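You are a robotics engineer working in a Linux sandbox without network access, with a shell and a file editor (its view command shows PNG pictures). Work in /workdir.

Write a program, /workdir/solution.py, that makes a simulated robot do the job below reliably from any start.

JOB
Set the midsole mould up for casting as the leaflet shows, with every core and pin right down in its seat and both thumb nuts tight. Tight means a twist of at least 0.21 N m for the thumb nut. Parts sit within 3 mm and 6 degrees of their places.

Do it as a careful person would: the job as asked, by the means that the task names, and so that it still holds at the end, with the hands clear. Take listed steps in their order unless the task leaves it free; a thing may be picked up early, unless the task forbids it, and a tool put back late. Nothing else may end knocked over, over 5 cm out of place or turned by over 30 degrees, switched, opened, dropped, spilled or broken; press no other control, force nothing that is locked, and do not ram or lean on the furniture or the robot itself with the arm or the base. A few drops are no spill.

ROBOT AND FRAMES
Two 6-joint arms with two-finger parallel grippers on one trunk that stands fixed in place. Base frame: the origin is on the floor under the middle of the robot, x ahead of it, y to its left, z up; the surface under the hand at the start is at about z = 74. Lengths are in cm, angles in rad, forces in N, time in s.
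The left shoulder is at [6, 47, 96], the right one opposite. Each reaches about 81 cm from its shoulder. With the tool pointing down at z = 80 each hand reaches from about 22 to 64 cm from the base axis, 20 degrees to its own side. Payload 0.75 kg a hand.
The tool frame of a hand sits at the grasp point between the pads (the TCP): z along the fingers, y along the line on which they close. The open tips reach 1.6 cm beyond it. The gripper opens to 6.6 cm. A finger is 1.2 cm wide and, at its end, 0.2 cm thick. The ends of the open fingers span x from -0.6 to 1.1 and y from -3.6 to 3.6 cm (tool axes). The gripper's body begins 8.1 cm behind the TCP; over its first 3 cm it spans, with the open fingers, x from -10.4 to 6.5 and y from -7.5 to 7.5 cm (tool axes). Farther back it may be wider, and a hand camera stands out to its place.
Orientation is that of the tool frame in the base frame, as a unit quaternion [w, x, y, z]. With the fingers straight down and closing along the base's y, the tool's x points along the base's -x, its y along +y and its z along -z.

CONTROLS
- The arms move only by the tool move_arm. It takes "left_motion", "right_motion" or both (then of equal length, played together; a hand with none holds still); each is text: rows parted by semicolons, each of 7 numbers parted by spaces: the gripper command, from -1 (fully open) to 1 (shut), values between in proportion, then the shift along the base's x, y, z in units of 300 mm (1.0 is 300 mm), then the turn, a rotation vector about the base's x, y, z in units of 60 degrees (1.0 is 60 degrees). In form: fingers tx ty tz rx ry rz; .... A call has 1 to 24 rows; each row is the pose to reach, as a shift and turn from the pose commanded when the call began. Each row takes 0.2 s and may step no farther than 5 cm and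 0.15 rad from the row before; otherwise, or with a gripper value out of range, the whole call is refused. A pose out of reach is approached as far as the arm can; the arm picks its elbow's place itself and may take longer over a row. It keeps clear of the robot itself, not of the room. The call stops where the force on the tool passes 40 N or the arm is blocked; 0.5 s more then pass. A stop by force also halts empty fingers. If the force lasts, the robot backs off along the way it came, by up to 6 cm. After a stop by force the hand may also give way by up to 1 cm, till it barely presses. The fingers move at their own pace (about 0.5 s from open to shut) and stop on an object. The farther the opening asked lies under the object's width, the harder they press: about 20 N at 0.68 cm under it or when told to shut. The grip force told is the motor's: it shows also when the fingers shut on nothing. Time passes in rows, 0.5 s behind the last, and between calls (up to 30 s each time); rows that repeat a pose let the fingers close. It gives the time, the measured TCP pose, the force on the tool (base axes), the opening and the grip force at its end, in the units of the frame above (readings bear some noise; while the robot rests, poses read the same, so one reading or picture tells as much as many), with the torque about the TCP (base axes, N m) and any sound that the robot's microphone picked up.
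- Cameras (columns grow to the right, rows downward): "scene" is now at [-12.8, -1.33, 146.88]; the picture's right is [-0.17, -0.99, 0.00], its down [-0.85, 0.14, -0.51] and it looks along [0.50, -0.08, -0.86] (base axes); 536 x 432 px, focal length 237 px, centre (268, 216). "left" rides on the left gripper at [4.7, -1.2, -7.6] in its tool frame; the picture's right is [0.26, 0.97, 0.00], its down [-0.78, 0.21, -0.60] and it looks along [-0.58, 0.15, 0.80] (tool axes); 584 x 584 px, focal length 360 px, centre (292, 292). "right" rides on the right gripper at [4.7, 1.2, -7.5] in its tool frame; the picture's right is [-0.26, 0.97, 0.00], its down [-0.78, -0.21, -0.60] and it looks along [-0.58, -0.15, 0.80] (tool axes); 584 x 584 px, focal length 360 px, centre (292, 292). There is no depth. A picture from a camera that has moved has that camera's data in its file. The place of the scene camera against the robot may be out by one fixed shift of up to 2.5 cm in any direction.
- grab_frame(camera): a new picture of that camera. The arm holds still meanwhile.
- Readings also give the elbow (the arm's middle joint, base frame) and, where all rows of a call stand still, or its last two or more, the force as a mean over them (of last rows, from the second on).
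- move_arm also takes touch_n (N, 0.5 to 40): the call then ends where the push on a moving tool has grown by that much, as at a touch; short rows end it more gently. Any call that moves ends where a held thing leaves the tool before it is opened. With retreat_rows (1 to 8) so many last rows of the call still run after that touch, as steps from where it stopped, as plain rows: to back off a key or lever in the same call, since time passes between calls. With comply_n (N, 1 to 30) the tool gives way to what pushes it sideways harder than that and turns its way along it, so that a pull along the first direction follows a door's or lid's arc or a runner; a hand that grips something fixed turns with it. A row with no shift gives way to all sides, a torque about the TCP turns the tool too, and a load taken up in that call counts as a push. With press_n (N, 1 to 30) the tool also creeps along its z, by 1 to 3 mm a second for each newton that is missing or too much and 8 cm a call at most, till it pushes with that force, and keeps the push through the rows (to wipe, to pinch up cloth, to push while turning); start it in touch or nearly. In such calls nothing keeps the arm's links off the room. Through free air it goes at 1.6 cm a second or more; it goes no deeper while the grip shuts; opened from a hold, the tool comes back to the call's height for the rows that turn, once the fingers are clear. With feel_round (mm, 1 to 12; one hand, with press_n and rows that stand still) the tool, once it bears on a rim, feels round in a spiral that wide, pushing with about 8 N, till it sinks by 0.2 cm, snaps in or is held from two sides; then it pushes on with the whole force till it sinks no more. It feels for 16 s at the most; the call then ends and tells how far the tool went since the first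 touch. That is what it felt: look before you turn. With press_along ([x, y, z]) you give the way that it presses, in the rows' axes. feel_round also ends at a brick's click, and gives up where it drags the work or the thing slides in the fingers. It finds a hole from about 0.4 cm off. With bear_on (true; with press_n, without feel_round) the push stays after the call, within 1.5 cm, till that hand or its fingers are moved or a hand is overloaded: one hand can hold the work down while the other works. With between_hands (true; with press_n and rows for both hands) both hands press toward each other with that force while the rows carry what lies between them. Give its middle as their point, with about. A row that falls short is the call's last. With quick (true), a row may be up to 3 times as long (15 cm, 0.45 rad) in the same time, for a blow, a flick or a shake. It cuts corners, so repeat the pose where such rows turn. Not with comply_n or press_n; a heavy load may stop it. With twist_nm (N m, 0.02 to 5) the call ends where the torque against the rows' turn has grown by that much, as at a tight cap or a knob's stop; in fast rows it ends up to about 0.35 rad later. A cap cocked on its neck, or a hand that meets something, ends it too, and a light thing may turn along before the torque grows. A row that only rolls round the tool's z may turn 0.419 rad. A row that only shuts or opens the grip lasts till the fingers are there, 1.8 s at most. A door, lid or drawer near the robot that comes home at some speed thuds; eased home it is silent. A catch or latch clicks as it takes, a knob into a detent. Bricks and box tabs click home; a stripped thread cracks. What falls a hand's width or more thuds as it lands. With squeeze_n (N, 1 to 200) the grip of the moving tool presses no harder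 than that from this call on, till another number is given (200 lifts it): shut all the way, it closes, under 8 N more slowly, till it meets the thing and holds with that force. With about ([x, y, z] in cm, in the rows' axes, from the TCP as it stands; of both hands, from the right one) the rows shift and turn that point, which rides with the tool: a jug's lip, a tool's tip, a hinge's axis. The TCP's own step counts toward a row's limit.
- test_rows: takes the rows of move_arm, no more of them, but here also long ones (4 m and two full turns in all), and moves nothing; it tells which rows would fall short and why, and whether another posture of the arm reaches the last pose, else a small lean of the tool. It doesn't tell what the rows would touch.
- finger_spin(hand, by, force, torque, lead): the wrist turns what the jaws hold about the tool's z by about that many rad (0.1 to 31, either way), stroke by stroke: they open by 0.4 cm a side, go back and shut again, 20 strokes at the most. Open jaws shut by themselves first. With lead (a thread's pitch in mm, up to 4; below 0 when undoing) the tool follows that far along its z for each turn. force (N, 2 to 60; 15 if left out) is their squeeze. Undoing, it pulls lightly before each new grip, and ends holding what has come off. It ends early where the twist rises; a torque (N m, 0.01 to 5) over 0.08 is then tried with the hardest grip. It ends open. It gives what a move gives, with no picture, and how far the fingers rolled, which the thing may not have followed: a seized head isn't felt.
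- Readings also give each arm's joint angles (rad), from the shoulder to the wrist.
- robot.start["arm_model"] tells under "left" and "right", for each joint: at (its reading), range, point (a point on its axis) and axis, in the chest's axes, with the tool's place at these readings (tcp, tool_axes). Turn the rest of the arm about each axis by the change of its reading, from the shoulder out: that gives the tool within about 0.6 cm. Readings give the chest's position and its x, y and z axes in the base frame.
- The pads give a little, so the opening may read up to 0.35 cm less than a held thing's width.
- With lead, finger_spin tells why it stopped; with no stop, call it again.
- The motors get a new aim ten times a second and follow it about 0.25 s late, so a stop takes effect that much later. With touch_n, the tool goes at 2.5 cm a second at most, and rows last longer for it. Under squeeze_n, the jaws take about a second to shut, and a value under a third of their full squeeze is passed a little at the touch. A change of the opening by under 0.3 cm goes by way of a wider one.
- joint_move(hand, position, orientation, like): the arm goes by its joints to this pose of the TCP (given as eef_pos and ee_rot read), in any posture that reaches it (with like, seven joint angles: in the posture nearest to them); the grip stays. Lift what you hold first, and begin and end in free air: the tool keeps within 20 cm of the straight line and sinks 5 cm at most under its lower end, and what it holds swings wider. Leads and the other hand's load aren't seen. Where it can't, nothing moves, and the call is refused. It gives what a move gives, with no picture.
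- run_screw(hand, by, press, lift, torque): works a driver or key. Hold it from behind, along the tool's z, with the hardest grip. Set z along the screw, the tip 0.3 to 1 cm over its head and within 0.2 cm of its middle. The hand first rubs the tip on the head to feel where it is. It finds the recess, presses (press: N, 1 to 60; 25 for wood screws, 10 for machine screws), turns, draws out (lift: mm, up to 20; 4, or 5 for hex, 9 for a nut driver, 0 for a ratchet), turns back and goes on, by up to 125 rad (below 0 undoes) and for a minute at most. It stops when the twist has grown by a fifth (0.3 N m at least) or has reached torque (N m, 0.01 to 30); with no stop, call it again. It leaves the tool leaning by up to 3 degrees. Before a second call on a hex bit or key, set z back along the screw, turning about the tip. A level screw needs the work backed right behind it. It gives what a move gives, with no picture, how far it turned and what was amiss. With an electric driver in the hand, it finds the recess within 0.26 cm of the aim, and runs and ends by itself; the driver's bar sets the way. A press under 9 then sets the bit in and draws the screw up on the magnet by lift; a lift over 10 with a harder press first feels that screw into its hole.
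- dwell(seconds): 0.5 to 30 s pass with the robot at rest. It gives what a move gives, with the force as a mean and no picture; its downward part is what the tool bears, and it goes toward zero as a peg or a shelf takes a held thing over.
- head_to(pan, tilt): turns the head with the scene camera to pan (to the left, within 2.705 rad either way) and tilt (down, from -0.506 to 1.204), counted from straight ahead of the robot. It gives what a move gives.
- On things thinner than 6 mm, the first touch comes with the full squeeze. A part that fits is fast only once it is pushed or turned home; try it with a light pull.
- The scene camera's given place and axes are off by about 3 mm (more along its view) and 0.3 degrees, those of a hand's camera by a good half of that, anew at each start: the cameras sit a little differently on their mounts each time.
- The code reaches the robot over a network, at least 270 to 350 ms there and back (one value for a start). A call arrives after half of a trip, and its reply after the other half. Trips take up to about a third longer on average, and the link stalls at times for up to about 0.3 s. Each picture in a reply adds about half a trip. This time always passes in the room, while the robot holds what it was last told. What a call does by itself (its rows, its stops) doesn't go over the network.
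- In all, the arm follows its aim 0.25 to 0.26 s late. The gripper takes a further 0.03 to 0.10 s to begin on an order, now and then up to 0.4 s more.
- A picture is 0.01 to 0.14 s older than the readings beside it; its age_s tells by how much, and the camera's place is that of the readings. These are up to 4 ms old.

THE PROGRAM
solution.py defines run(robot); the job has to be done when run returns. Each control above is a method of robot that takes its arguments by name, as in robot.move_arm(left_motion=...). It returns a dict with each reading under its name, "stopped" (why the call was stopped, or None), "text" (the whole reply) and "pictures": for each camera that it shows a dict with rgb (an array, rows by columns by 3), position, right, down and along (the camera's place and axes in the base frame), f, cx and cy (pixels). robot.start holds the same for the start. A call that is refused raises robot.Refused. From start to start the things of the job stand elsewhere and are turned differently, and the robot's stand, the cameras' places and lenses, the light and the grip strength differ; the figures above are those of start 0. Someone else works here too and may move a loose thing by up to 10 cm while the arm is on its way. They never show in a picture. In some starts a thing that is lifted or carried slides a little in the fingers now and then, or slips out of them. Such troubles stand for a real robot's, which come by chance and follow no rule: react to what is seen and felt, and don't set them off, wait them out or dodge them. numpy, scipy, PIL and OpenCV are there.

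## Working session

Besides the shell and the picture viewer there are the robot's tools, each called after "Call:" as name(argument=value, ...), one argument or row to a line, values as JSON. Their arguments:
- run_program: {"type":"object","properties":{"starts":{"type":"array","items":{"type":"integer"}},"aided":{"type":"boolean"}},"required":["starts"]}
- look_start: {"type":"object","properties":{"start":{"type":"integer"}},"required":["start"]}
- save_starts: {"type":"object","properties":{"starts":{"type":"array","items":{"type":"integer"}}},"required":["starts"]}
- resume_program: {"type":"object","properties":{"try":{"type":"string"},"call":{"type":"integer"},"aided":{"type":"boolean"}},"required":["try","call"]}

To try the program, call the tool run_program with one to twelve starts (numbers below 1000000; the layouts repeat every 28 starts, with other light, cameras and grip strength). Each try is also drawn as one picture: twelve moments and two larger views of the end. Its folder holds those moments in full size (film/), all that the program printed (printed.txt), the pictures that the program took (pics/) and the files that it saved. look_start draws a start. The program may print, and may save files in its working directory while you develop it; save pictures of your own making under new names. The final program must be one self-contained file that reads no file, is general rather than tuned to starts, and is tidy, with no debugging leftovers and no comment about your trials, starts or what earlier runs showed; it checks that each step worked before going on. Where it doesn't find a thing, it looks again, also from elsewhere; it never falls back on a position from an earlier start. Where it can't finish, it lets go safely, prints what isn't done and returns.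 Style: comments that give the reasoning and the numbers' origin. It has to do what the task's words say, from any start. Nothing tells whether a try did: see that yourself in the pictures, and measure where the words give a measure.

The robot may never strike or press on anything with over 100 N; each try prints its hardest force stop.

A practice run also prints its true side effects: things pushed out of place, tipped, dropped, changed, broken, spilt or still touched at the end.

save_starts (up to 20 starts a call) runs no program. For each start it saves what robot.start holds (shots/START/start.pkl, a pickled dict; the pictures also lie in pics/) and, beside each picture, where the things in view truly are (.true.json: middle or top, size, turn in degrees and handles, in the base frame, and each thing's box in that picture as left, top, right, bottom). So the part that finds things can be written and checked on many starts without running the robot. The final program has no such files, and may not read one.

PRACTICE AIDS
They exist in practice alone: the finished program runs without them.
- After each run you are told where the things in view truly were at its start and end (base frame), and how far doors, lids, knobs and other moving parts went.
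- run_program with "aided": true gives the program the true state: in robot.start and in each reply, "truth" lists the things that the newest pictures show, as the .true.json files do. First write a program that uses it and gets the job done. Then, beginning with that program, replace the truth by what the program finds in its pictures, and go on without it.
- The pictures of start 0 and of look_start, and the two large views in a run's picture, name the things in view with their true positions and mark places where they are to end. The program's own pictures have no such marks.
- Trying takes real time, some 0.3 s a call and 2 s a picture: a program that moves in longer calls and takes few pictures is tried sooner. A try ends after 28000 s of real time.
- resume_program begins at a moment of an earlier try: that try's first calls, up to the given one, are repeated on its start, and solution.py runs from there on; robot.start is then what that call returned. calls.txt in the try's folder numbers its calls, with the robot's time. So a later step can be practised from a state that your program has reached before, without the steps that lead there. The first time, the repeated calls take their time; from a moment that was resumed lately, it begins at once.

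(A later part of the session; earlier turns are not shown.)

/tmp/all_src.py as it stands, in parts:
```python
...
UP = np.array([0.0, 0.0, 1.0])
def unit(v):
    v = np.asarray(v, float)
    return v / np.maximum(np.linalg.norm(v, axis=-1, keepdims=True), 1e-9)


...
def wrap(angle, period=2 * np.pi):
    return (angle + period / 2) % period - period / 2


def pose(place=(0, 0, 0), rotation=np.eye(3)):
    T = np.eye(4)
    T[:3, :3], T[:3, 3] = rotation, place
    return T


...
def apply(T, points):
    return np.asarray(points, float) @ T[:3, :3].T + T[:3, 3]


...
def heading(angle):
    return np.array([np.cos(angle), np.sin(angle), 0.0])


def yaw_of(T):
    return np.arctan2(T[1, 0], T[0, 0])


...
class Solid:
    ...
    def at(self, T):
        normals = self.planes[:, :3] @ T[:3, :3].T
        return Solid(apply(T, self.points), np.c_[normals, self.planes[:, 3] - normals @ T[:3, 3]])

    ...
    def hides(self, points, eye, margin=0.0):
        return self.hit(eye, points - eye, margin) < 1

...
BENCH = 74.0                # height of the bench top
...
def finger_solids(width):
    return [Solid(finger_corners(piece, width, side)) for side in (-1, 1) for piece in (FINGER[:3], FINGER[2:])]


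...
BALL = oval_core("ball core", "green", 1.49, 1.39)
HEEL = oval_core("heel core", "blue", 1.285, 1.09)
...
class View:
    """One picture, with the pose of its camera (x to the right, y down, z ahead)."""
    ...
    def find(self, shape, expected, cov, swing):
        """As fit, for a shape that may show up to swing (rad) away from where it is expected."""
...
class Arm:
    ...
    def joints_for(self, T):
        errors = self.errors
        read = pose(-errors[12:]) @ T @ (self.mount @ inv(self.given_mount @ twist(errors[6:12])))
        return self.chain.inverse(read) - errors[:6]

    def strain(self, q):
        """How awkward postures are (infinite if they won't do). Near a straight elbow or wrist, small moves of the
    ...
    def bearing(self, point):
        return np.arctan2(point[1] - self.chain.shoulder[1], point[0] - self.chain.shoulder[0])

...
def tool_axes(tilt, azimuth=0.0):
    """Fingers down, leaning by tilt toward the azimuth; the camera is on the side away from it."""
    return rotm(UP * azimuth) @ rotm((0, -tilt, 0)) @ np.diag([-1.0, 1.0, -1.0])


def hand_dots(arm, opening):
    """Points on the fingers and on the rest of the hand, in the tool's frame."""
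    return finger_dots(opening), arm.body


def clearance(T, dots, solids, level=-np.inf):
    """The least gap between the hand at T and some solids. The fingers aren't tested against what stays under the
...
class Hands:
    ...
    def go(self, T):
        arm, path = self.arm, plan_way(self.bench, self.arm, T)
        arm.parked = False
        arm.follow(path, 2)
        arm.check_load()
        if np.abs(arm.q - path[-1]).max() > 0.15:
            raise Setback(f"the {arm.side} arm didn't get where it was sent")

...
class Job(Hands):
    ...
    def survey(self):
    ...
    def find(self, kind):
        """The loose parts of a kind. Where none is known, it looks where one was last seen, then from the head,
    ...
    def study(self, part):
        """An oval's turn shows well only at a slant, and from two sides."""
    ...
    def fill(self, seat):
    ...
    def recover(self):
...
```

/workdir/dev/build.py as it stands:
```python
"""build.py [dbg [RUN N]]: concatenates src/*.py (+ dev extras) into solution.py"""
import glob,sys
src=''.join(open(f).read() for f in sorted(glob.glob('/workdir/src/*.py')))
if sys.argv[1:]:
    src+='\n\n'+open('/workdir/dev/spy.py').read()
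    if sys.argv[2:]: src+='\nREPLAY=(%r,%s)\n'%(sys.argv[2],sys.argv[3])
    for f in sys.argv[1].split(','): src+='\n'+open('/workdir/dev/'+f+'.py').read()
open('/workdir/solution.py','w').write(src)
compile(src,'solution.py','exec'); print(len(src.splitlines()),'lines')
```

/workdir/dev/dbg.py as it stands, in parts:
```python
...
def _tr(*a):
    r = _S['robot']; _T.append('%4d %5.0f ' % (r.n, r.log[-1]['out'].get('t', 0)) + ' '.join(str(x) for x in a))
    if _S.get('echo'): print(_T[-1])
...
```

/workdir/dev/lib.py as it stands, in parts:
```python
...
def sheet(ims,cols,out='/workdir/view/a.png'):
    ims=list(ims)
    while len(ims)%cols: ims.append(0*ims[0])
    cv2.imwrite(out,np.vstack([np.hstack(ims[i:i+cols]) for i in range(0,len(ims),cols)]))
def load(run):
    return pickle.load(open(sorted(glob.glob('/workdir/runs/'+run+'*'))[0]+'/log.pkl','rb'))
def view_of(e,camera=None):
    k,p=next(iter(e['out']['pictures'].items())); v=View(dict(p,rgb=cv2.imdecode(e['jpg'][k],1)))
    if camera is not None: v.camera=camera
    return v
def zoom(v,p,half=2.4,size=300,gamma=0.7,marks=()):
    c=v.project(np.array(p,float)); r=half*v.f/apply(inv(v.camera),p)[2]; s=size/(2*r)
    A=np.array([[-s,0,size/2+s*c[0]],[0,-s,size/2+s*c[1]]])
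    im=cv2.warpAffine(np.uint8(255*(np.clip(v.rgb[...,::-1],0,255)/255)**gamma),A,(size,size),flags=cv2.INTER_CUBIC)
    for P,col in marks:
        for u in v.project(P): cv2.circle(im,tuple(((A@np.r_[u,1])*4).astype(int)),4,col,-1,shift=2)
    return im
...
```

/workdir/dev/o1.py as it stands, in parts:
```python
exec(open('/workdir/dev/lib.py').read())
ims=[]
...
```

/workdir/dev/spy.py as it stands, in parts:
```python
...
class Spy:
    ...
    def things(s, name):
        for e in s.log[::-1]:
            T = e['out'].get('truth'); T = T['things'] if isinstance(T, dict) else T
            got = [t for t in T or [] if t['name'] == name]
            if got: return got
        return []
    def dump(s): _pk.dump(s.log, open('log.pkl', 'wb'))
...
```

View /workdir/view/a.png

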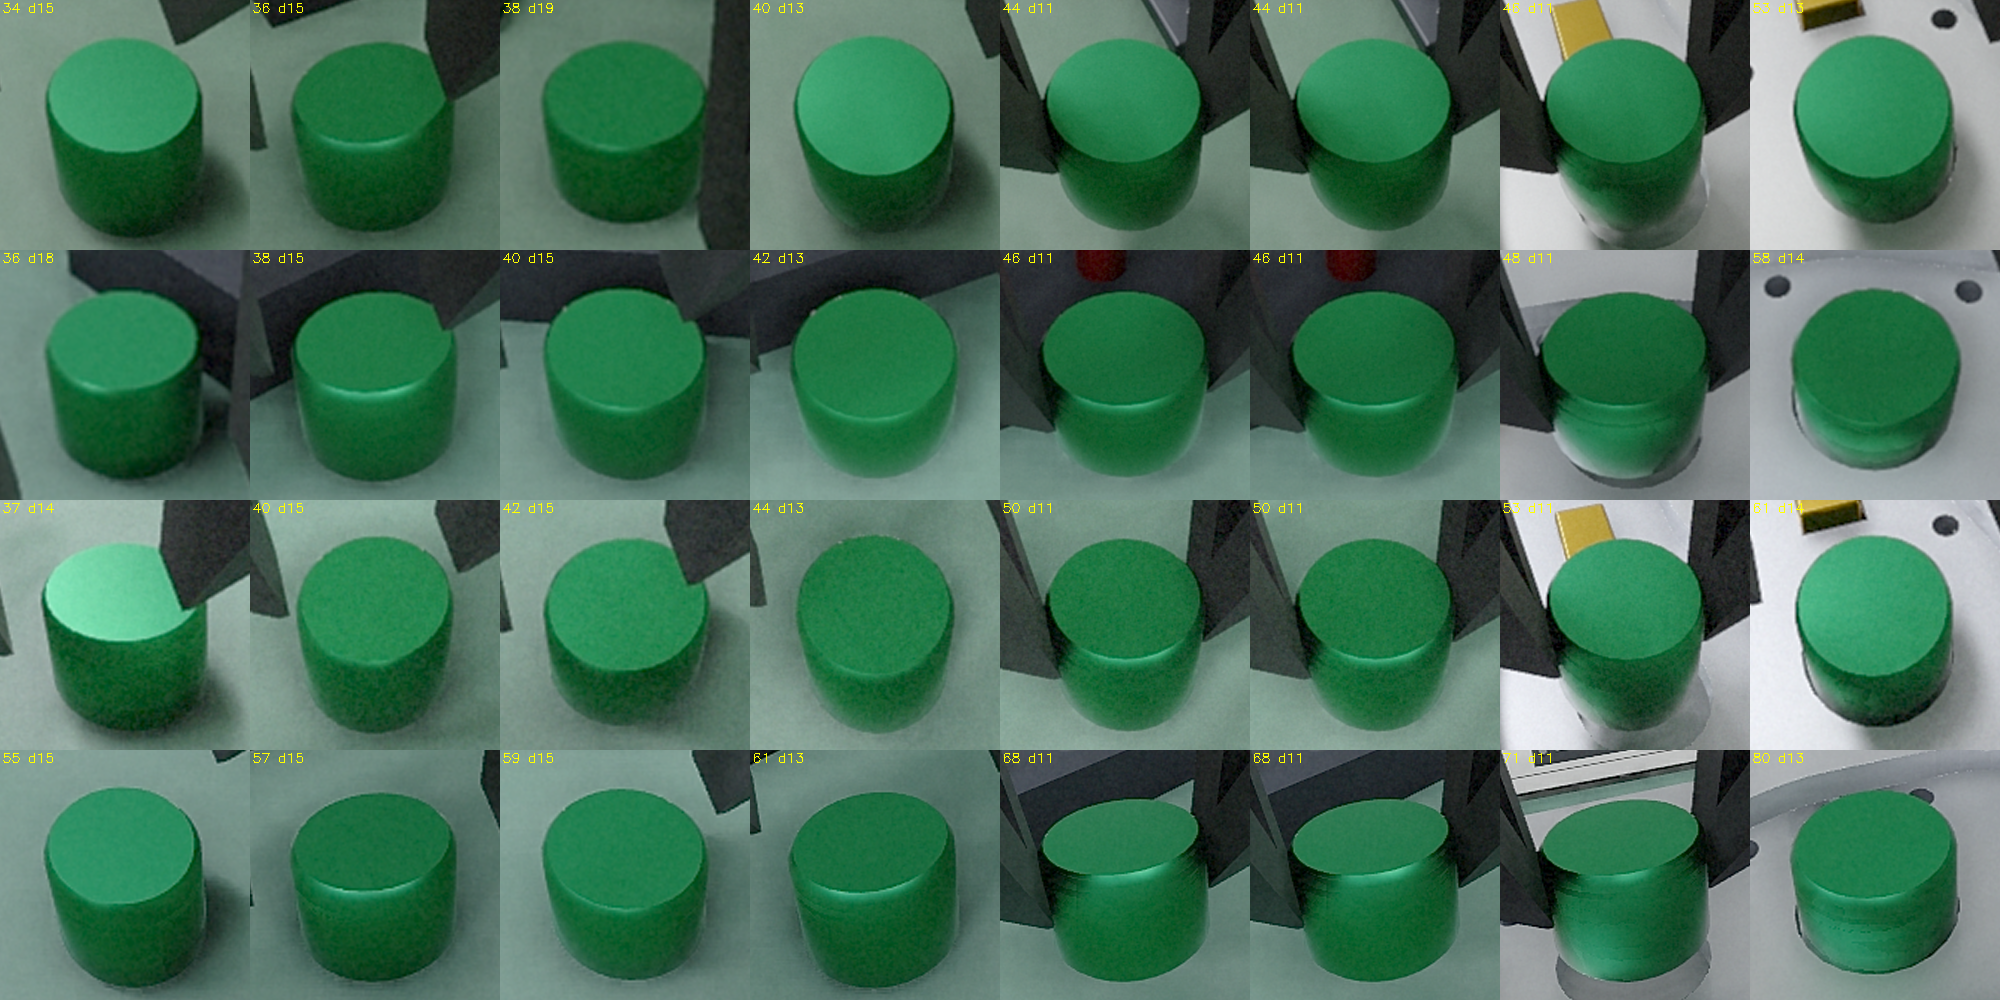

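```bash
cd /workdir
cat > dev/z1.py <<'E'
def _aim(self, point, distance, slant, azimuth):
    arm, bench = self.arm, self.bench
    solids, dots, choices = bench.solids(), hand_dots(arm, arm.FULL_WIDTH), []
    sight = np.sin(slant) * heading(azimuth) - np.cos(slant) * UP
    for tilt in np.arange(-0.7, 0.9, 0.1):
        for turn in np.arange(-0.5, 0.51, 0.125):
            axes = tool_axes(tilt, azimuth + turn)
            ray = (axes @ arm.mount[:3, :3]).T @ sight
            if ray[2] < 0.88: continue
            for further in (1.0, 1.1, 1.25):
                choices.append((pose(point - further * distance * sight - axes @ arm.mount[:3, 3], axes), 5 * (1 - ray[2]) + 5 * (further - 1)))
    poses, costs = (np.array(c) for c in zip(*choices))
    costs += 0.3 * arm.strain(arm.joints_for(poses))
    for k in np.argsort(costs)[:np.isfinite(costs).sum()]:
        eye = apply(poses[k], arm.mount[:3, 3])
        ring_ = point + 1.8 * np.array([heading(a) for a in np.arange(0, 6.2, 0.5)])
        if clearance(poses[k], dots, solids) > 1.0 and apply(poses[k], dots[0])[:, 2].min() > BENCH + 2.6 and not any(s.at(poses[k]).hides(ring_, eye).any() for s in finger_solids(6.6)):
            return poses[k]
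def _views(self, part, tag, slants, turns):
    arm = self.arm; arm.opening = arm.FULL_WIDTH
    top = apply(part.T, (0, 0, 2.2)); b = arm.bearing(top)
    az = sorted(b + wrap(yaw_of(part.T) + t - b) for t in turns)
    for a in [a for a in az if abs(a - b) < 1.75]:
        for slant in slants:
            T = _aim(self, top, 10.5, slant, a)
            if T is None: continue
            try: self.go(T)
            except Setback as e: _tr('nogo', e); continue
            view = self.sight(); r = _S['robot']
            r.log[view.n]['oval'] = dict(tag=tag, kind=part.kind.name, camera=view.camera, T=self.seen @ part.T, mould=self.bench.mould, truth=r.things(part.kind.name))
def _work(self):
    self.survey()
    for kind, seat in ((BALL, self.steps[1][0]), (HEEL, self.steps[2][0])):
        part = self.find(kind)[0]; self.study(part)
        _views(self, part, 'bench', (0.1, 0.5, 0.8) if kind is BALL else (0.5, 0.8), np.arange(8) * np.pi / 4 if kind is BALL else np.arange(4) * np.pi / 2)
        for _ in range(3):
            try: self.fill(seat)
            except Setback: self.recover()
            if seat.done: break
        if seat.done: _views(self, seat.part, 'seat', (0.5, 0.8), np.arange(8) * np.pi / 4 if kind is BALL else np.arange(4) * np.pi / 2)
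Job.work = _work
E
python3 dev/build.py dbg,z1
```

```text
2289 lines
```

Call:
run_program(
  starts=[1,2,4,6,7,9,10,13,14,15,19,25],
  aided=true,
)

```text
start 1: the program ran to its end; ended at 308 s after 135 calls; force stops 0; side effects: none; picture: runs/026_start1/film.png
truly, at the start (base frame, cm): core pin middle [46.8, -28.4, 76.0], turned -90.0 degrees; core pin middle [51.2, -28.4, 76.0], turned -90.0 degrees; core pin middle [46.8, -32.2, 76.0], turned -90.0 degrees; core pin middle [51.2, -32.2, 76.0], turned -90.0 degrees; core pin middle [46.8, -36.0, 76.0], turned -90.0 degrees; core pin middle [51.2, -36.0, 76.0], turned -90.0 degrees; sprue bush middle [30.2, -37.0, 75.1], turned 133.0 degrees; guide pin middle [51.2, -39.8, 77.0], turned -90.0 degrees; guide pin middle [46.8, -43.6, 77.0], turned -90.0 degrees; guide pin middle [51.2, -43.6, 77.0], turned -90.0 degrees; heel core middle [30.6, -18.5, 75.1], turned 8.0 degrees; ball core middle [39.2, -26.3, 75.1], turned -87.0 degrees; arch core middle [35.6, -35.2, 74.6], turned -161.0 degrees; cover plate middle [33.2, 5.2, 75.6], turned -88.0 degrees; thumb nut middle [37.5, 27.8, 74.7], turned -121.0 degrees; thumb nut middle [50.8, 23.2, 74.7], turned -115.0 degrees
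truly, at the end (base frame, cm): core pin middle [46.8, -32.2, 76.0], turned -90.0 degrees; core pin middle [51.2, -32.2, 76.0], turned -90.0 degrees; core pin middle [46.8, -36.0, 76.0], turned -90.0 degrees; core pin middle [51.2, -36.0, 76.0], turned -90.0 degrees; sprue bush middle [30.2, -37.0, 75.1], turned 133.0 degrees; guide pin middle [51.2, -39.8, 77.0], turned -90.0 degrees; guide pin middle [46.8, -43.6, 77.0], turned -90.0 degrees; guide pin middle [51.2, -43.6, 77.0], turned -90.0 degrees; heel core middle [48.4, -1.8, 77.5], turned 88.0 degrees; ball core middle [48.5, -9.9, 77.5], turned -91.0 degrees; arch core middle [35.6, -35.2, 74.6], turned -161.0 degrees; cover plate middle [33.2, 5.2, 75.6], turned -88.0 degrees; thumb nut middle [37.5, 27.8, 74.7], turned -121.0 degrees; thumb nut middle [50.8, 23.2, 74.7], turned -115.0 degrees; right outsole middle [52.5, 66.5, 75.5], turned -93.0 degrees
Not done: arch core, guide pin, guide pin, guide pin, cover plate, thumb nut, thumb nut, core pin, core pin, core pin, core pin, core pin, core pin, sprue bush
calls 135 cpu 24 setbacks 0

start 2: the program ran to its end; ended at 332 s after 146 calls; force stops 0; side effects: none; picture: runs/026_start2/film.png
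truly, at the start (base frame, cm): core pin middle [46.8, -28.4, 76.0], turned -90.0 degrees; core pin middle [46.8, -32.2, 76.0], turned -90.0 degrees; core pin middle [46.8, -36.0, 76.0], turned -90.0 degrees; core pin middle [51.2, -36.0, 76.0], turned -90.0 degrees; sprue bush middle [35.1, -17.3, 75.1], turned 50.0 degrees; guide pin middle [51.2, -39.8, 77.0], turned -90.0 degrees; guide pin middle [46.8, -43.6, 77.0], turned -90.0 degrees; guide pin middle [51.2, -43.6, 77.0], turned -90.0 degrees; heel core middle [30.7, -23.5, 75.1], turned 157.0 degrees; ball core middle [42.5, -31.2, 75.1], turned -109.0 degrees; arch core middle [36.9, -26.5, 74.6], turned -91.0 degrees; cover plate middle [33.0, 0.1, 75.6], turned -85.0 degrees; thumb nut middle [38.7, 23.5, 74.7], turned -148.0 degrees; thumb nut middle [52.4, 18.2, 74.7], turned 93.0 degrees; leaflet middle [71.1, -16.0, 87.3], turned -99.0 degrees
truly, at the end (base frame, cm): core pin middle [51.2, -32.2, 76.0], turned -90.0 degrees; core pin middle [46.8, -36.0, 76.0], turned -90.0 degrees; core pin middle [51.2, -36.0, 76.0], turned -90.0 degrees; sprue bush middle [35.1, -17.3, 75.1], turned 50.0 degrees; guide pin middle [51.2, -39.8, 77.0], turned -90.0 degrees; guide pin middle [46.8, -43.6, 77.0], turned -90.0 degrees; guide pin middle [51.2, -43.6, 77.0], turned -90.0 degrees; heel core middle [48.5, -1.7, 77.5], turned 90.0 degrees; ball core middle [48.5, -10.0, 77.5], turned -84.0 degrees; arch core middle [39.5, -20.1, 74.6], turned -88.0 degrees; cover plate middle [33.0, 0.1, 75.6], turned -85.0 degrees; thumb nut middle [38.7, 23.5, 74.7], turned -148.0 degrees; thumb nut middle [52.4, 18.2, 74.7], turned 93.0 degrees; right outsole middle [52.5, 66.5, 75.5], turned -93.0 degrees
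Not done: arch core, guide pin, guide pin, guide pin, cover plate, thumb nut, thumb nut, core pin, core pin, core pin, core pin, core pin, core pin, sprue bush
calls 146 cpu 28 setbacks 0

start 4: the program ran to its end; ended at 341 s after 145 calls; force stops 0; side effects: none; picture: runs/026_start4/film.png
truly, at the start (base frame, cm): core pin middle [46.8, -28.4, 76.0], turned -90.0 degrees; core pin middle [51.2, -28.4, 76.0], turned -90.0 degrees; core pin middle [46.8, -32.2, 76.0], turned -90.0 degrees; core pin middle [51.2, -32.2, 76.0], turned -90.0 degrees; core pin middle [46.8, -36.0, 76.0], turned -90.0 degrees; core pin middle [51.2, -36.0, 76.0], turned -90.0 degrees; sprue bush middle [56.0, -11.7, 75.1], turned -97.0 degrees; guide pin middle [51.2, -39.8, 77.0], turned -90.0 degrees; guide pin middle [46.8, -43.6, 77.0], turned -90.0 degrees; guide pin middle [51.2, -43.6, 77.0], turned -90.0 degrees; heel core middle [37.7, -24.0, 75.1], turned -116.0 degrees; ball core middle [30.1, -26.9, 75.1], turned 153.0 degrees; arch core middle [41.0, -42.0, 74.6], turned -54.0 degrees; cover plate middle [33.5, 8.2, 75.6], turned 85.0 degrees; thumb nut middle [46.4, 15.4, 74.7], turned 11.0 degrees; thumb nut middle [59.5, 15.8, 74.7], turned -18.0 degrees
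truly, at the end (base frame, cm): core pin middle [51.2, -32.2, 76.0], turned -90.0 degrees; core pin middle [46.8, -36.0, 76.0], turned -90.0 degrees; core pin middle [51.2, -36.0, 76.0], turned -90.0 degrees; sprue bush middle [56.0, -11.7, 75.1], turned -97.0 degrees; guide pin middle [51.2, -39.8, 77.0], turned -90.0 degrees; guide pin middle [46.8, -43.6, 77.0], turned -90.0 degrees; guide pin middle [51.2, -43.6, 77.0], turned -90.0 degrees; heel core middle [48.5, -1.7, 77.5], turned 90.0 degrees; ball core middle [48.4, -9.9, 77.5], turned -92.0 degrees; arch core middle [41.0, -42.0, 74.6], turned -54.0 degrees; cover plate middle [33.5, 8.2, 75.6], turned 85.0 degrees; thumb nut middle [46.4, 15.4, 74.7], turned 11.0 degrees; thumb nut middle [59.5, 15.8, 74.7], turned -18.0 degrees; right outsole middle [52.5, 66.5, 75.5], turned -93.0 degrees
Not done: arch core, guide pin, guide pin, guide pin, cover plate, thumb nut, thumb nut, core pin, core pin, core pin, core pin, core pin, core pin, sprue bush
calls 145 cpu 27 setbacks 0

start 6: the program ran to its end; ended at 342 s after 143 calls; force stops 0; side effects: none; picture: runs/026_start6/film.png
truly, at the start (base frame, cm): core pin middle [46.8, -28.4, 76.0], turned -90.0 degrees; core pin middle [51.2, -28.4, 76.0], turned -90.0 degrees; core pin middle [46.8, -32.2, 76.0], turned -90.0 degrees; core pin middle [51.2, -32.2, 76.0], turned -90.0 degrees; core pin middle [46.8, -36.0, 76.0], turned -90.0 degrees; core pin middle [51.2, -36.0, 76.0], turned -90.0 degrees; sprue bush middle [55.0, -46.4, 75.1], turned 42.0 degrees; guide pin middle [51.2, -39.8, 77.0], turned -90.0 degrees; guide pin middle [46.8, -43.6, 77.0], turned -90.0 degrees; guide pin middle [51.2, -43.6, 77.0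], turned -90.0 degrees; heel core middle [35.5, -14.9, 75.1], turned -137.0 degrees; ball core middle [39.2, -26.7, 75.1], turned -169.0 degrees; arch core middle [33.7, -32.1, 74.6], turned -62.0 degrees; cover plate middle [32.7, 1.6, 75.6], turned -91.0 degrees; thumb nut middle [51.3, 16.3, 74.7], turned 102.0 degrees; thumb nut middle [58.5, 22.2, 74.7], turned -55.0 degrees
truly, at the end (base frame, cm): core pin middle [46.8, -32.2, 76.0], turned -90.0 degrees; core pin middle [51.2, -32.2, 76.0], turned -90.0 degrees; core pin middle [46.8, -36.0, 76.0], turned -90.0 degrees; core pin middle [51.2, -36.0, 76.0], turned -90.0 degrees; sprue bush middle [55.0, -46.4, 75.1], turned 42.0 degrees; guide pin middle [51.2, -39.8, 77.0], turned -90.0 degrees; guide pin middle [46.8, -43.6, 77.0], turned -90.0 degrees; guide pin middle [51.2, -43.6, 77.0], turned -90.0 degrees; heel core middle [48.6, -1.8, 77.5], turned -90.0 degrees; ball core middle [48.4, -9.9, 77.5], turned -89.0 degrees; arch core middle [33.7, -32.1, 74.6], turned -62.0 degrees; cover plate middle [32.7, 1.6, 75.6], turned -91.0 degrees; thumb nut middle [51.3, 16.3, 74.7], turned 102.0 degrees; thumb nut middle [58.5, 22.2, 74.7], turned -55.0 degrees; right outsole middle [52.5, 66.5, 75.5], turned -93.0 degrees
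Not done: arch core, guide pin, guide pin, guide pin, cover plate, thumb nut, thumb nut, core pin, core pin, core pin, core pin, core pin, core pin, sprue bush
calls 143 cpu 26 setbacks 0

start 7: the program ran to its end; ended at 327 s after 143 calls; force stops 0; side effects: none; picture: runs/026_start7/film.png
truly, at the start (base frame, cm): core pin middle [46.8, -28.4, 76.0], turned -90.0 degrees; core pin middle [51.2, -28.4, 76.0], turned -90.0 degrees; core pin middle [46.8, -32.2, 76.0], turned -90.0 degrees; core pin middle [51.2, -32.2, 76.0], turned -90.0 degrees; core pin middle [46.8, -36.0, 76.0], turned -90.0 degrees; core pin middle [51.2, -36.0, 76.0], turned -90.0 degrees; sprue bush middle [35.9, -35.8, 75.1], turned -176.0 degrees; guide pin middle [51.2, -39.8, 77.0], turned -90.0 degrees; guide pin middle [46.8, -43.6, 77.0], turned -90.0 degrees; guide pin middle [51.2, -43.6, 77.0], turned -90.0 degrees; heel core middle [29.6, -22.8, 75.1], turned -71.0 degrees; ball core middle [38.9, -27.3, 75.1], turned -101.0 degrees; arch core middle [29.6, -34.6, 74.6], turned -57.0 degrees; cover plate middle [32.5, 2.3, 75.6], turned -91.0 degrees; thumb nut middle [42.0, 13.4, 74.7], turned -127.0 degrees; thumb nut middle [51.0, 18.1, 74.7], turned -74.0 degrees
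truly, at the end (base frame, cm): core pin middle [46.8, -32.2, 76.0], turned -90.0 degrees; core pin middle [51.2, -32.2, 76.0], turned -90.0 degrees; core pin middle [46.8, -36.0, 76.0], turned -90.0 degrees; core pin middle [51.2, -36.0, 76.0], turned -90.0 degrees; sprue bush middle [35.9, -35.8, 75.1], turned -176.0 degrees; guide pin middle [51.2, -39.8, 77.0], turned -90.0 degrees; guide pin middle [46.8, -43.6, 77.0], turned -90.0 degrees; guide pin middle [51.2, -43.6, 77.0], turned -90.0 degrees; heel core middle [48.5, -1.7, 77.5], turned -89.0 degrees; ball core middle [48.4, -10.0, 77.5], turned -91.0 degrees; arch core middle [29.6, -34.6, 74.6], turned -57.0 degrees; cover plate middle [32.5, 2.3, 75.6], turned -91.0 degrees; thumb nut middle [42.0, 13.4, 74.7], turned -127.0 degrees; thumb nut middle [51.0, 18.1, 74.7], turned -74.0 degrees; right outsole middle [52.5, 66.5, 75.5], turned -93.0 degrees
Not done: arch core, guide pin, guide pin, guide pin, cover plate, thumb nut, thumb nut, core pin, core pin, core pin, core pin, core pin, core pin, sprue bush
calls 143 cpu 27 setbacks 0

start 9: the program ran to its end; ended at 350 s after 151 calls; force stops 0; side effects: none; picture: runs/026_start9/film.png
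truly, at the start (base frame, cm): core pin middle [46.8, -28.4, 76.0], turned -90.0 degrees; core pin middle [51.2, -28.4, 76.0], turned -90.0 degrees; core pin middle [46.8, -32.2, 76.0], turned -90.0 degrees; core pin middle [51.2, -32.2, 76.0], turned -90.0 degrees; core pin middle [46.8, -36.0, 76.0], turned -90.0 degrees; core pin middle [51.2, -36.0, 76.0], turned -90.0 degrees; sprue bush middle [55.9, -46.9, 75.1], turned 103.0 degrees; guide pin middle [51.2, -39.8, 77.0], turned -90.0 degrees; guide pin middle [46.8, -43.6, 77.0], turned -90.0 degrees; guide pin middle [51.2, -43.6, 77.0], turned -90.0 degrees; heel core middle [40.7, -30.5, 75.1], turned -55.0 degrees; ball core middle [32.8, -31.6, 75.1], turned -84.0 degrees; arch core middle [41.4, -35.8, 74.6], turned -45.0 degrees; cover plate middle [33.7, -1.4, 75.6], turned -96.0 degrees; thumb nut middle [52.8, 23.0, 74.7], turned 117.0 degrees; thumb nut middle [50.2, 15.9, 74.7], turned 66.0 degrees
truly, at the end (base frame, cm): core pin middle [46.8, -36.0, 76.0], turned -90.0 degrees; core pin middle [51.2, -36.0, 76.0], turned -90.0 degrees; sprue bush middle [55.9, -46.9, 75.1], turned 103.0 degrees; guide pin middle [51.2, -39.8, 77.0], turned -90.0 degrees; guide pin middle [46.8, -43.6, 77.0], turned -90.0 degrees; guide pin middle [51.2, -43.6, 77.0], turned -90.0 degrees; heel core middle [48.6, -1.8, 77.5], turned 91.0 degrees; ball core middle [48.6, -9.8, 77.5], turned 90.0 degrees; arch core middle [41.4, -35.8, 74.6], turned -45.0 degrees; cover plate middle [33.7, -1.4, 75.6], turned -96.0 degrees; thumb nut middle [52.8, 23.0, 74.7], turned 117.0 degrees; thumb nut middle [50.2, 15.9, 74.7], turned 66.0 degrees; right outsole middle [52.5, 66.5, 75.5], turned -93.0 degrees
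Not done: arch core, guide pin, guide pin, guide pin, cover plate, thumb nut, thumb nut, core pin, core pin, core pin, core pin, core pin, core pin, sprue bush
calls 151 cpu 27 setbacks 0

start 10: the program ran to its end; ended at 382 s after 174 calls; force stops 0; side effects: none; picture: runs/026_start10/film.png
truly, at the start (base frame, cm): core pin middle [51.2, -28.4, 76.0], turned -90.0 degrees; core pin middle [46.8, -32.2, 76.0], turned -90.0 degrees; core pin middle [51.2, -32.2, 76.0], turned -90.0 degrees; core pin middle [46.8, -36.0, 76.0], turned -90.0 degrees; core pin middle [51.2, -36.0, 76.0], turned -90.0 degrees; guide pin middle [51.2, -39.8, 77.0], turned -90.0 degrees; guide pin middle [46.8, -43.6, 77.0], turned -90.0 degrees; guide pin middle [51.2, -43.6, 77.0], turned -90.0 degrees; heel core middle [35.4, -23.9, 75.1], turned -67.0 degrees; ball core middle [30.4, -28.6, 75.1], turned -81.0 degrees; arch core middle [43.1, -42.2, 74.6], turned -73.0 degrees; cover plate middle [32.3, -4.4, 75.6], turned -88.0 degrees; thumb nut middle [39.8, 21.6, 74.7], turned 103.0 degrees; thumb nut middle [58.5, 23.3, 74.7], turned 175.0 degrees; leaflet middle [73.4, -6.9, 87.3], turned -90.0 degrees
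truly, at the end (base frame, cm): core pin middle [51.2, -32.2, 76.0], turned -90.0 degrees; core pin middle [46.8, -36.0, 76.0], turned -90.0 degrees; core pin middle [51.2, -36.0, 76.0], turned -90.0 degrees; guide pin middle [51.2, -39.8, 77.0], turned -90.0 degrees; guide pin middle [46.8, -43.6, 77.0], turned -90.0 degrees; guide pin middle [51.2, -43.6, 77.0], turned -90.0 degrees; heel core middle [48.5, -1.8, 77.5], turned -88.0 degrees; ball core middle [48.4, -9.9, 77.5], turned -78.0 degrees; arch core middle [43.1, -42.2, 74.6], turned -73.0 degrees; cover plate middle [32.3, -4.4, 75.6], turned -88.0 degrees; thumb nut middle [39.8, 21.6, 74.7], turned 103.0 degrees; thumb nut middle [58.5, 23.3, 74.7], turned 175.0 degrees; right outsole middle [52.5, 66.5, 75.5], turned -93.0 degrees
Not done: arch core, guide pin, guide pin, guide pin, cover plate, thumb nut, thumb nut, core pin, core pin, core pin, core pin, core pin, core pin, sprue bush
calls 174 cpu 29 setbacks 1

start 13: the program ran to its end; ended at 339 s after 146 calls; force stops 0; side effects: none; picture: runs/026_start13/film.png
truly, at the start (base frame, cm): core pin middle [46.8, -28.4, 76.0], turned -90.0 degrees; core pin middle [51.2, -28.4, 76.0], turned -90.0 degrees; core pin middle [46.8, -32.2, 76.0], turned -90.0 degrees; core pin middle [51.2, -32.2, 76.0], turned -90.0 degrees; core pin middle [46.8, -36.0, 76.0], turned -90.0 degrees; core pin middle [51.2, -36.0, 76.0], turned -90.0 degrees; sprue bush middle [39.3, -23.3, 75.1], turned 38.0 degrees; guide pin middle [51.2, -39.8, 77.0], turned -90.0 degrees; guide pin middle [46.8, -43.6, 77.0], turned -90.0 degrees; guide pin middle [51.2, -43.6, 77.0], turned -90.0 degrees; heel core middle [30.5, -26.7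, 75.1], turned 28.0 degrees; ball core middle [41.8, -29.5, 75.1], turned 178.0 degrees; arch core middle [35.5, -35.2, 74.6], turned -91.0 degrees; cover plate middle [33.0, -0.2, 75.6], turned -86.0 degrees; thumb nut middle [53.6, 13.1, 74.7], turned -90.0 degrees; thumb nut middle [54.4, 19.9, 74.7], turned 165.0 degrees
truly, at the end (base frame, cm): core pin middle [46.8, -36.0, 76.0], turned -90.0 degrees; core pin middle [51.2, -36.0, 76.0], turned -90.0 degrees; sprue bush middle [36.9, -17.5, 75.1], turned 23.0 degrees; guide pin middle [51.2, -39.8, 77.0], turned -90.0 degrees; guide pin middle [46.8, -43.6, 77.0], turned -90.0 degrees; guide pin middle [51.2, -43.6, 77.0], turned -90.0 degrees; heel core middle [48.5, -1.8, 77.5], turned 87.0 degrees; ball core middle [48.5, -9.9, 77.5], turned -102.0 degrees; arch core middle [35.5, -35.2, 74.6], turned -91.0 degrees; cover plate middle [33.0, -0.2, 75.6], turned -86.0 degrees; thumb nut middle [53.6, 13.1, 74.7], turned -90.0 degrees; thumb nut middle [54.4, 19.9, 74.7], turned 165.0 degrees; right outsole middle [52.5, 66.5, 75.5], turned -93.0 degrees
Not done: arch core, guide pin, guide pin, guide pin, cover plate, thumb nut, thumb nut, core pin, core pin, core pin, core pin, core pin, core pin, sprue bush
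calls 146 cpu 27 setbacks 0

start 14: the program ran to its end; ended at 381 s after 162 calls; force stops 0; side effects: none; picture: runs/026_start14/film.png
truly, at the start (base frame, cm): core pin middle [51.8, -28.4, 76.0], turned -90.0 degrees; core pin middle [56.2, -28.4, 76.0], turned -90.0 degrees; core pin middle [51.8, -32.2, 76.0], turned -90.0 degrees; core pin middle [56.2, -32.2, 76.0], turned -90.0 degrees; core pin middle [51.8, -36.0, 76.0], turned -90.0 degrees; core pin middle [56.2, -36.0, 76.0], turned -90.0 degrees; sprue bush middle [64.3, -36.6, 75.1], turned -65.0 degrees; guide pin middle [56.2, -39.8, 77.0], turned -90.0 degrees; guide pin middle [51.8, -43.6, 77.0], turned -90.0 degrees; guide pin middle [56.2, -43.6, 77.0], turned -90.0 degrees; heel core middle [37.4, -20.1, 75.1], turned -86.0 degrees; ball core middle [37.1, -28.6, 75.1], turned 13.0 degrees; arch core middle [44.1, -28.0, 74.6], turned 42.0 degrees; cover plate middle [38.1, 0.0, 75.6], turned -84.0 degrees; thumb nut middle [59.5, 15.1, 74.7], turned -54.0 degrees; thumb nut middle [58.7, 22.9, 74.7], turned -39.0 degrees
truly, at the end (base frame, cm): core pin middle [56.2, -32.2, 76.0], turned -90.0 degrees; core pin middle [51.8, -36.0, 76.0], turned -90.0 degrees; core pin middle [56.2, -36.0, 76.0], turned -90.0 degrees; sprue bush middle [64.3, -36.6, 75.1], turned -65.0 degrees; guide pin middle [56.2, -39.8, 77.0], turned -90.0 degrees; guide pin middle [51.8, -43.6, 77.0], turned -90.0 degrees; guide pin middle [56.2, -43.6, 77.0], turned -90.0 degrees; heel core middle [53.4, -1.8, 77.5], turned 89.0 degrees; ball core middle [53.5, -9.9, 77.5], turned -88.0 degrees; arch core middle [44.1, -28.0, 74.6], turned 42.0 degrees; cover plate middle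 [38.1, 0.0, 75.6], turned -84.0 degrees; thumb nut middle [59.5, 15.1, 74.7], turned -54.0 degrees; thumb nut middle [58.7, 22.9, 74.7], turned -39.0 degrees
Not done: arch core, guide pin, guide pin, guide pin, cover plate, thumb nut, thumb nut, core pin, core pin, core pin, core pin, core pin, core pin, sprue bush
calls 162 cpu 29 setbacks 0

start 15: the program ran to its end; ended at 325 s after 144 calls; force stops 0; side effects: none; picture: runs/026_start15/film.png
truly, at the start (base frame, cm): core pin middle [51.2, -28.4, 76.0], turned -90.0 degrees; core pin middle [46.8, -32.2, 76.0], turned -90.0 degrees; core pin middle [51.2, -32.2, 76.0], turned -90.0 degrees; core pin middle [46.8, -36.0, 76.0], turned -90.0 degrees; core pin middle [51.2, -36.0, 76.0], turned -90.0 degrees; sprue bush middle [41.3, -28.4, 75.1], turned 93.0 degrees; guide pin middle [51.2, -39.8, 77.0], turned -90.0 degrees; guide pin middle [46.8, -43.6, 77.0], turned -90.0 degrees; guide pin middle [51.2, -43.6, 77.0], turned -90.0 degrees; heel core middle [37.4, -21.7, 75.1], turned 172.0 degrees; ball core middle [31.5, -32.1, 75.1], turned -87.0 degrees; arch core middle [32.1, -22.3, 74.6], turned -115.0 degrees; cover plate middle [33.7, -1.8, 75.6], turned -85.0 degrees; thumb nut middle [37.3, 17.2, 74.7], turned 96.0 degrees; thumb nut middle [49.9, 18.4, 74.7], turned 135.0 degrees; leaflet middle [68.2, -5.2, 87.3], turned -81.0 degrees
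truly, at the end (base frame, cm): core pin middle [51.2, -32.2, 76.0], turned -90.0 degrees; core pin middle [46.8, -36.0, 76.0], turned -90.0 degrees; core pin middle [51.2, -36.0, 76.0], turned -90.0 degrees; sprue bush middle [41.3, -28.4, 75.1], turned 93.0 degrees; guide pin middle [51.2, -39.8, 77.0], turned -90.0 degrees; guide pin middle [46.8, -43.6, 77.0], turned -90.0 degrees; guide pin middle [51.2, -43.6, 77.0], turned -90.0 degrees; heel core middle [48.4, -1.8, 77.5], turned -92.0 degrees; ball core middle [48.5, -9.8, 77.5], turned 86.0 degrees; arch core middle [32.1, -22.3, 74.6], turned -115.0 degrees; cover plate middle [33.7, -1.8, 75.6], turned -85.0 degrees; thumb nut middle [37.3, 17.2, 74.7], turned 96.0 degrees; thumb nut middle [49.9, 18.4, 74.7], turned 135.0 degrees; right outsole middle [52.5, 66.5, 75.5], turned -93.0 degrees
Not done: arch core, guide pin, guide pin, guide pin, cover plate, thumb nut, thumb nut, core pin, core pin, core pin, core pin, core pin, core pin, sprue bush
calls 144 cpu 26 setbacks 0

start 19: the program ran to its end; ended at 53 s after 17 calls; force stops 0; side effects: none; picture: runs/026_start19/film.png
truly, at the start (base frame, cm): core pin middle [56.8, -28.4, 76.0], turned -90.0 degrees; core pin middle [61.2, -28.4, 76.0], turned -90.0 degrees; core pin middle [56.8, -32.2, 76.0], turned -90.0 degrees; core pin middle [61.2, -32.2, 76.0], turned -90.0 degrees; core pin middle [56.8, -36.0, 76.0], turned -90.0 degrees; core pin middle [61.2, -36.0, 76.0], turned -90.0 degrees; sprue bush middle [49.1, -35.1, 75.1], turned 12.0 degrees; guide pin middle [61.2, -39.8, 77.0], turned -90.0 degrees; guide pin middle [56.8, -43.6, 77.0], turned -90.0 degrees; guide pin middle [61.2, -43.6,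 77.0], turned -90.0 degrees; heel core middle [47.8, -29.5, 75.1], turned -105.0 degrees; ball core middle [39.0, -15.0, 75.1], turned -149.0 degrees; arch core middle [42.2, -33.4, 74.6], turned -82.0 degrees; cover plate middle [43.7, 3.8, 75.6], turned -93.0 degrees; thumb nut middle [54.2, 13.8, 74.7], turned -13.0 degrees; thumb nut middle [66.0, 25.8, 74.7], turned -76.0 degrees
truly, at the end (base frame, cm): core pin middle [56.8, -32.2, 76.0], turned -90.0 degrees; core pin middle [61.2, -32.2, 76.0], turned -90.0 degrees; core pin middle [56.8, -36.0, 76.0], turned -90.0 degrees; core pin middle [61.2, -36.0, 76.0], turned -90.0 degrees; sprue bush middle [49.1, -35.1, 75.1], turned 12.0 degrees; guide pin middle [61.2, -39.8, 77.0], turned -90.0 degrees; guide pin middle [56.8, -43.6, 77.0], turned -90.0 degrees; guide pin middle [61.2, -43.6, 77.0], turned -90.0 degrees; heel core middle [47.8, -29.5, 75.1], turned -105.0 degrees; ball core middle [39.0, -15.0, 75.1], turned -149.0 degrees; cover plate middle [43.7, 3.8, 75.6], turned -93.0 degrees; thumb nut middle [54.2, 13.8, 74.7], turned -13.0 degrees; thumb nut middle [66.0, 25.8, 74.7], turned -76.0 degrees
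Gave up: the right camera can't make out the mould
Not done: arch core, ball core, heel core, guide pin, guide pin, guide pin, cover plate, thumb nut, thumb nut, core pin, core pin, core pin, core pin, core pin, core pin, sprue bush
calls 17 cpu 15 setbacks 1

start 25: the program ran to its end; ended at 344 s after 151 calls; force stops 0; side effects: none; picture: runs/026_start25/film.png
truly, at the start (base frame, cm): core pin middle [41.8, -36.0, 76.0], turned -90.0 degrees; core pin middle [46.2, -36.0, 76.0], turned -90.0 degrees; sprue bush middle [56.2, -41.5, 75.1], turned 6.0 degrees; guide pin middle [46.2, -39.8, 77.0], turned -90.0 degrees; guide pin middle [41.8, -43.6, 77.0], turned -90.0 degrees; guide pin middle [46.2, -43.6, 77.0], turned -90.0 degrees; heel core middle [33.2, -29.2, 75.1], turned 57.0 degrees; ball core middle [32.8, -22.6, 75.1], turned -93.0 degrees; arch core middle [34.7, -34.3, 74.6], turned -59.0 degrees; cover plate middle [28.3, 0.3, 75.6], turned -88.0 degrees; thumb nut middle [43.6, 23.5, 74.7], turned 23.0 degrees; thumb nut middle [56.9, 21.4, 74.7], turned 6.0 degrees; leaflet middle [66.4, -15.1, 87.3], turned -85.0 degrees
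truly, at the end (base frame, cm): core pin middle [41.8, -36.0, 76.0], turned -90.0 degrees; core pin middle [46.2, -36.0, 76.0], turned -90.0 degrees; sprue bush middle [56.2, -41.5, 75.1], turned 6.0 degrees; guide pin middle [46.2, -39.8, 77.0], turned -90.0 degrees; guide pin middle [41.8, -43.6, 77.0], turned -90.0 degrees; guide pin middle [46.2, -43.6, 77.0], turned -90.0 degrees; heel core middle [43.5, -1.9, 77.5], turned 91.0 degrees; ball core middle [43.5, -9.9, 77.5], turned -93.0 degrees; arch core middle [25.9, -31.1, 74.6], turned -48.0 degrees; cover plate middle [28.3, 0.3, 75.6], turned -88.0 degrees; thumb nut middle [43.6, 23.5, 74.7], turned 23.0 degrees; thumb nut middle [56.9, 21.4, 74.7], turned 6.0 degrees; right outsole middle [47.5, 66.5, 75.5], turned -93.0 degrees
Not done: arch core, guide pin, guide pin, guide pin, cover plate, thumb nut, thumb nut, core pin, core pin, core pin, core pin, core pin, core pin, sprue bush
calls 151 cpu 26 setbacks 0
```

```bash
cd /workdir; python3 dev/build.py dbg; cat > dev/o2.py <<'E'
exec(open('/workdir/dev/lib.py').read())
D=[]
for f in sorted(glob.glob('/workdir/runs/026_*')):
    L=pickle.load(open(f+'/log.pkl','rb'))
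    for n,e in enumerate(L):
        if 'oval' in e:
            o=e['oval']; k,p=next(iter(e['out']['pictures'].items()))
            D.append(dict(o,run=f.split('start')[1],n=n,pic=p,jpg=e['jpg'][k],hand=e.get('depth'),yaw=np.radians(o['truth'][0]['yaw'])+yaw_of(o['mould'])+np.pi/2))
pickle.dump(D,open('/tmp/ovals.pkl','wb')); print(len(D))
ims=[]
for d in [d for d in D if d['kind']=='ball core' and d['run'] in ('10','13')]:
    v=View(dict(d['pic'],rgb=cv2.imdecode(d['jpg'],1))); v.camera=d['camera']
    top=apply(d['T'],(0,0,2.2)); ray=top-v.camera[:3,3]
    z=zoom(v,top,2.0,240,0.6); cv2.putText(z,'%s d%.0f s%.2f az%.0f'%(d['run'],np.linalg.norm(ray),np.arccos(-unit(ray)[2]),np.degrees(wrap(np.arctan2(ray[1],ray[0])-d['yaw'],np.pi))),(2,12),0,0.45,(0,255,255)); ims.append(z)
sheet(ims,8)
E
python3 dev/o2.py
```

```text
2247 lines
337
```

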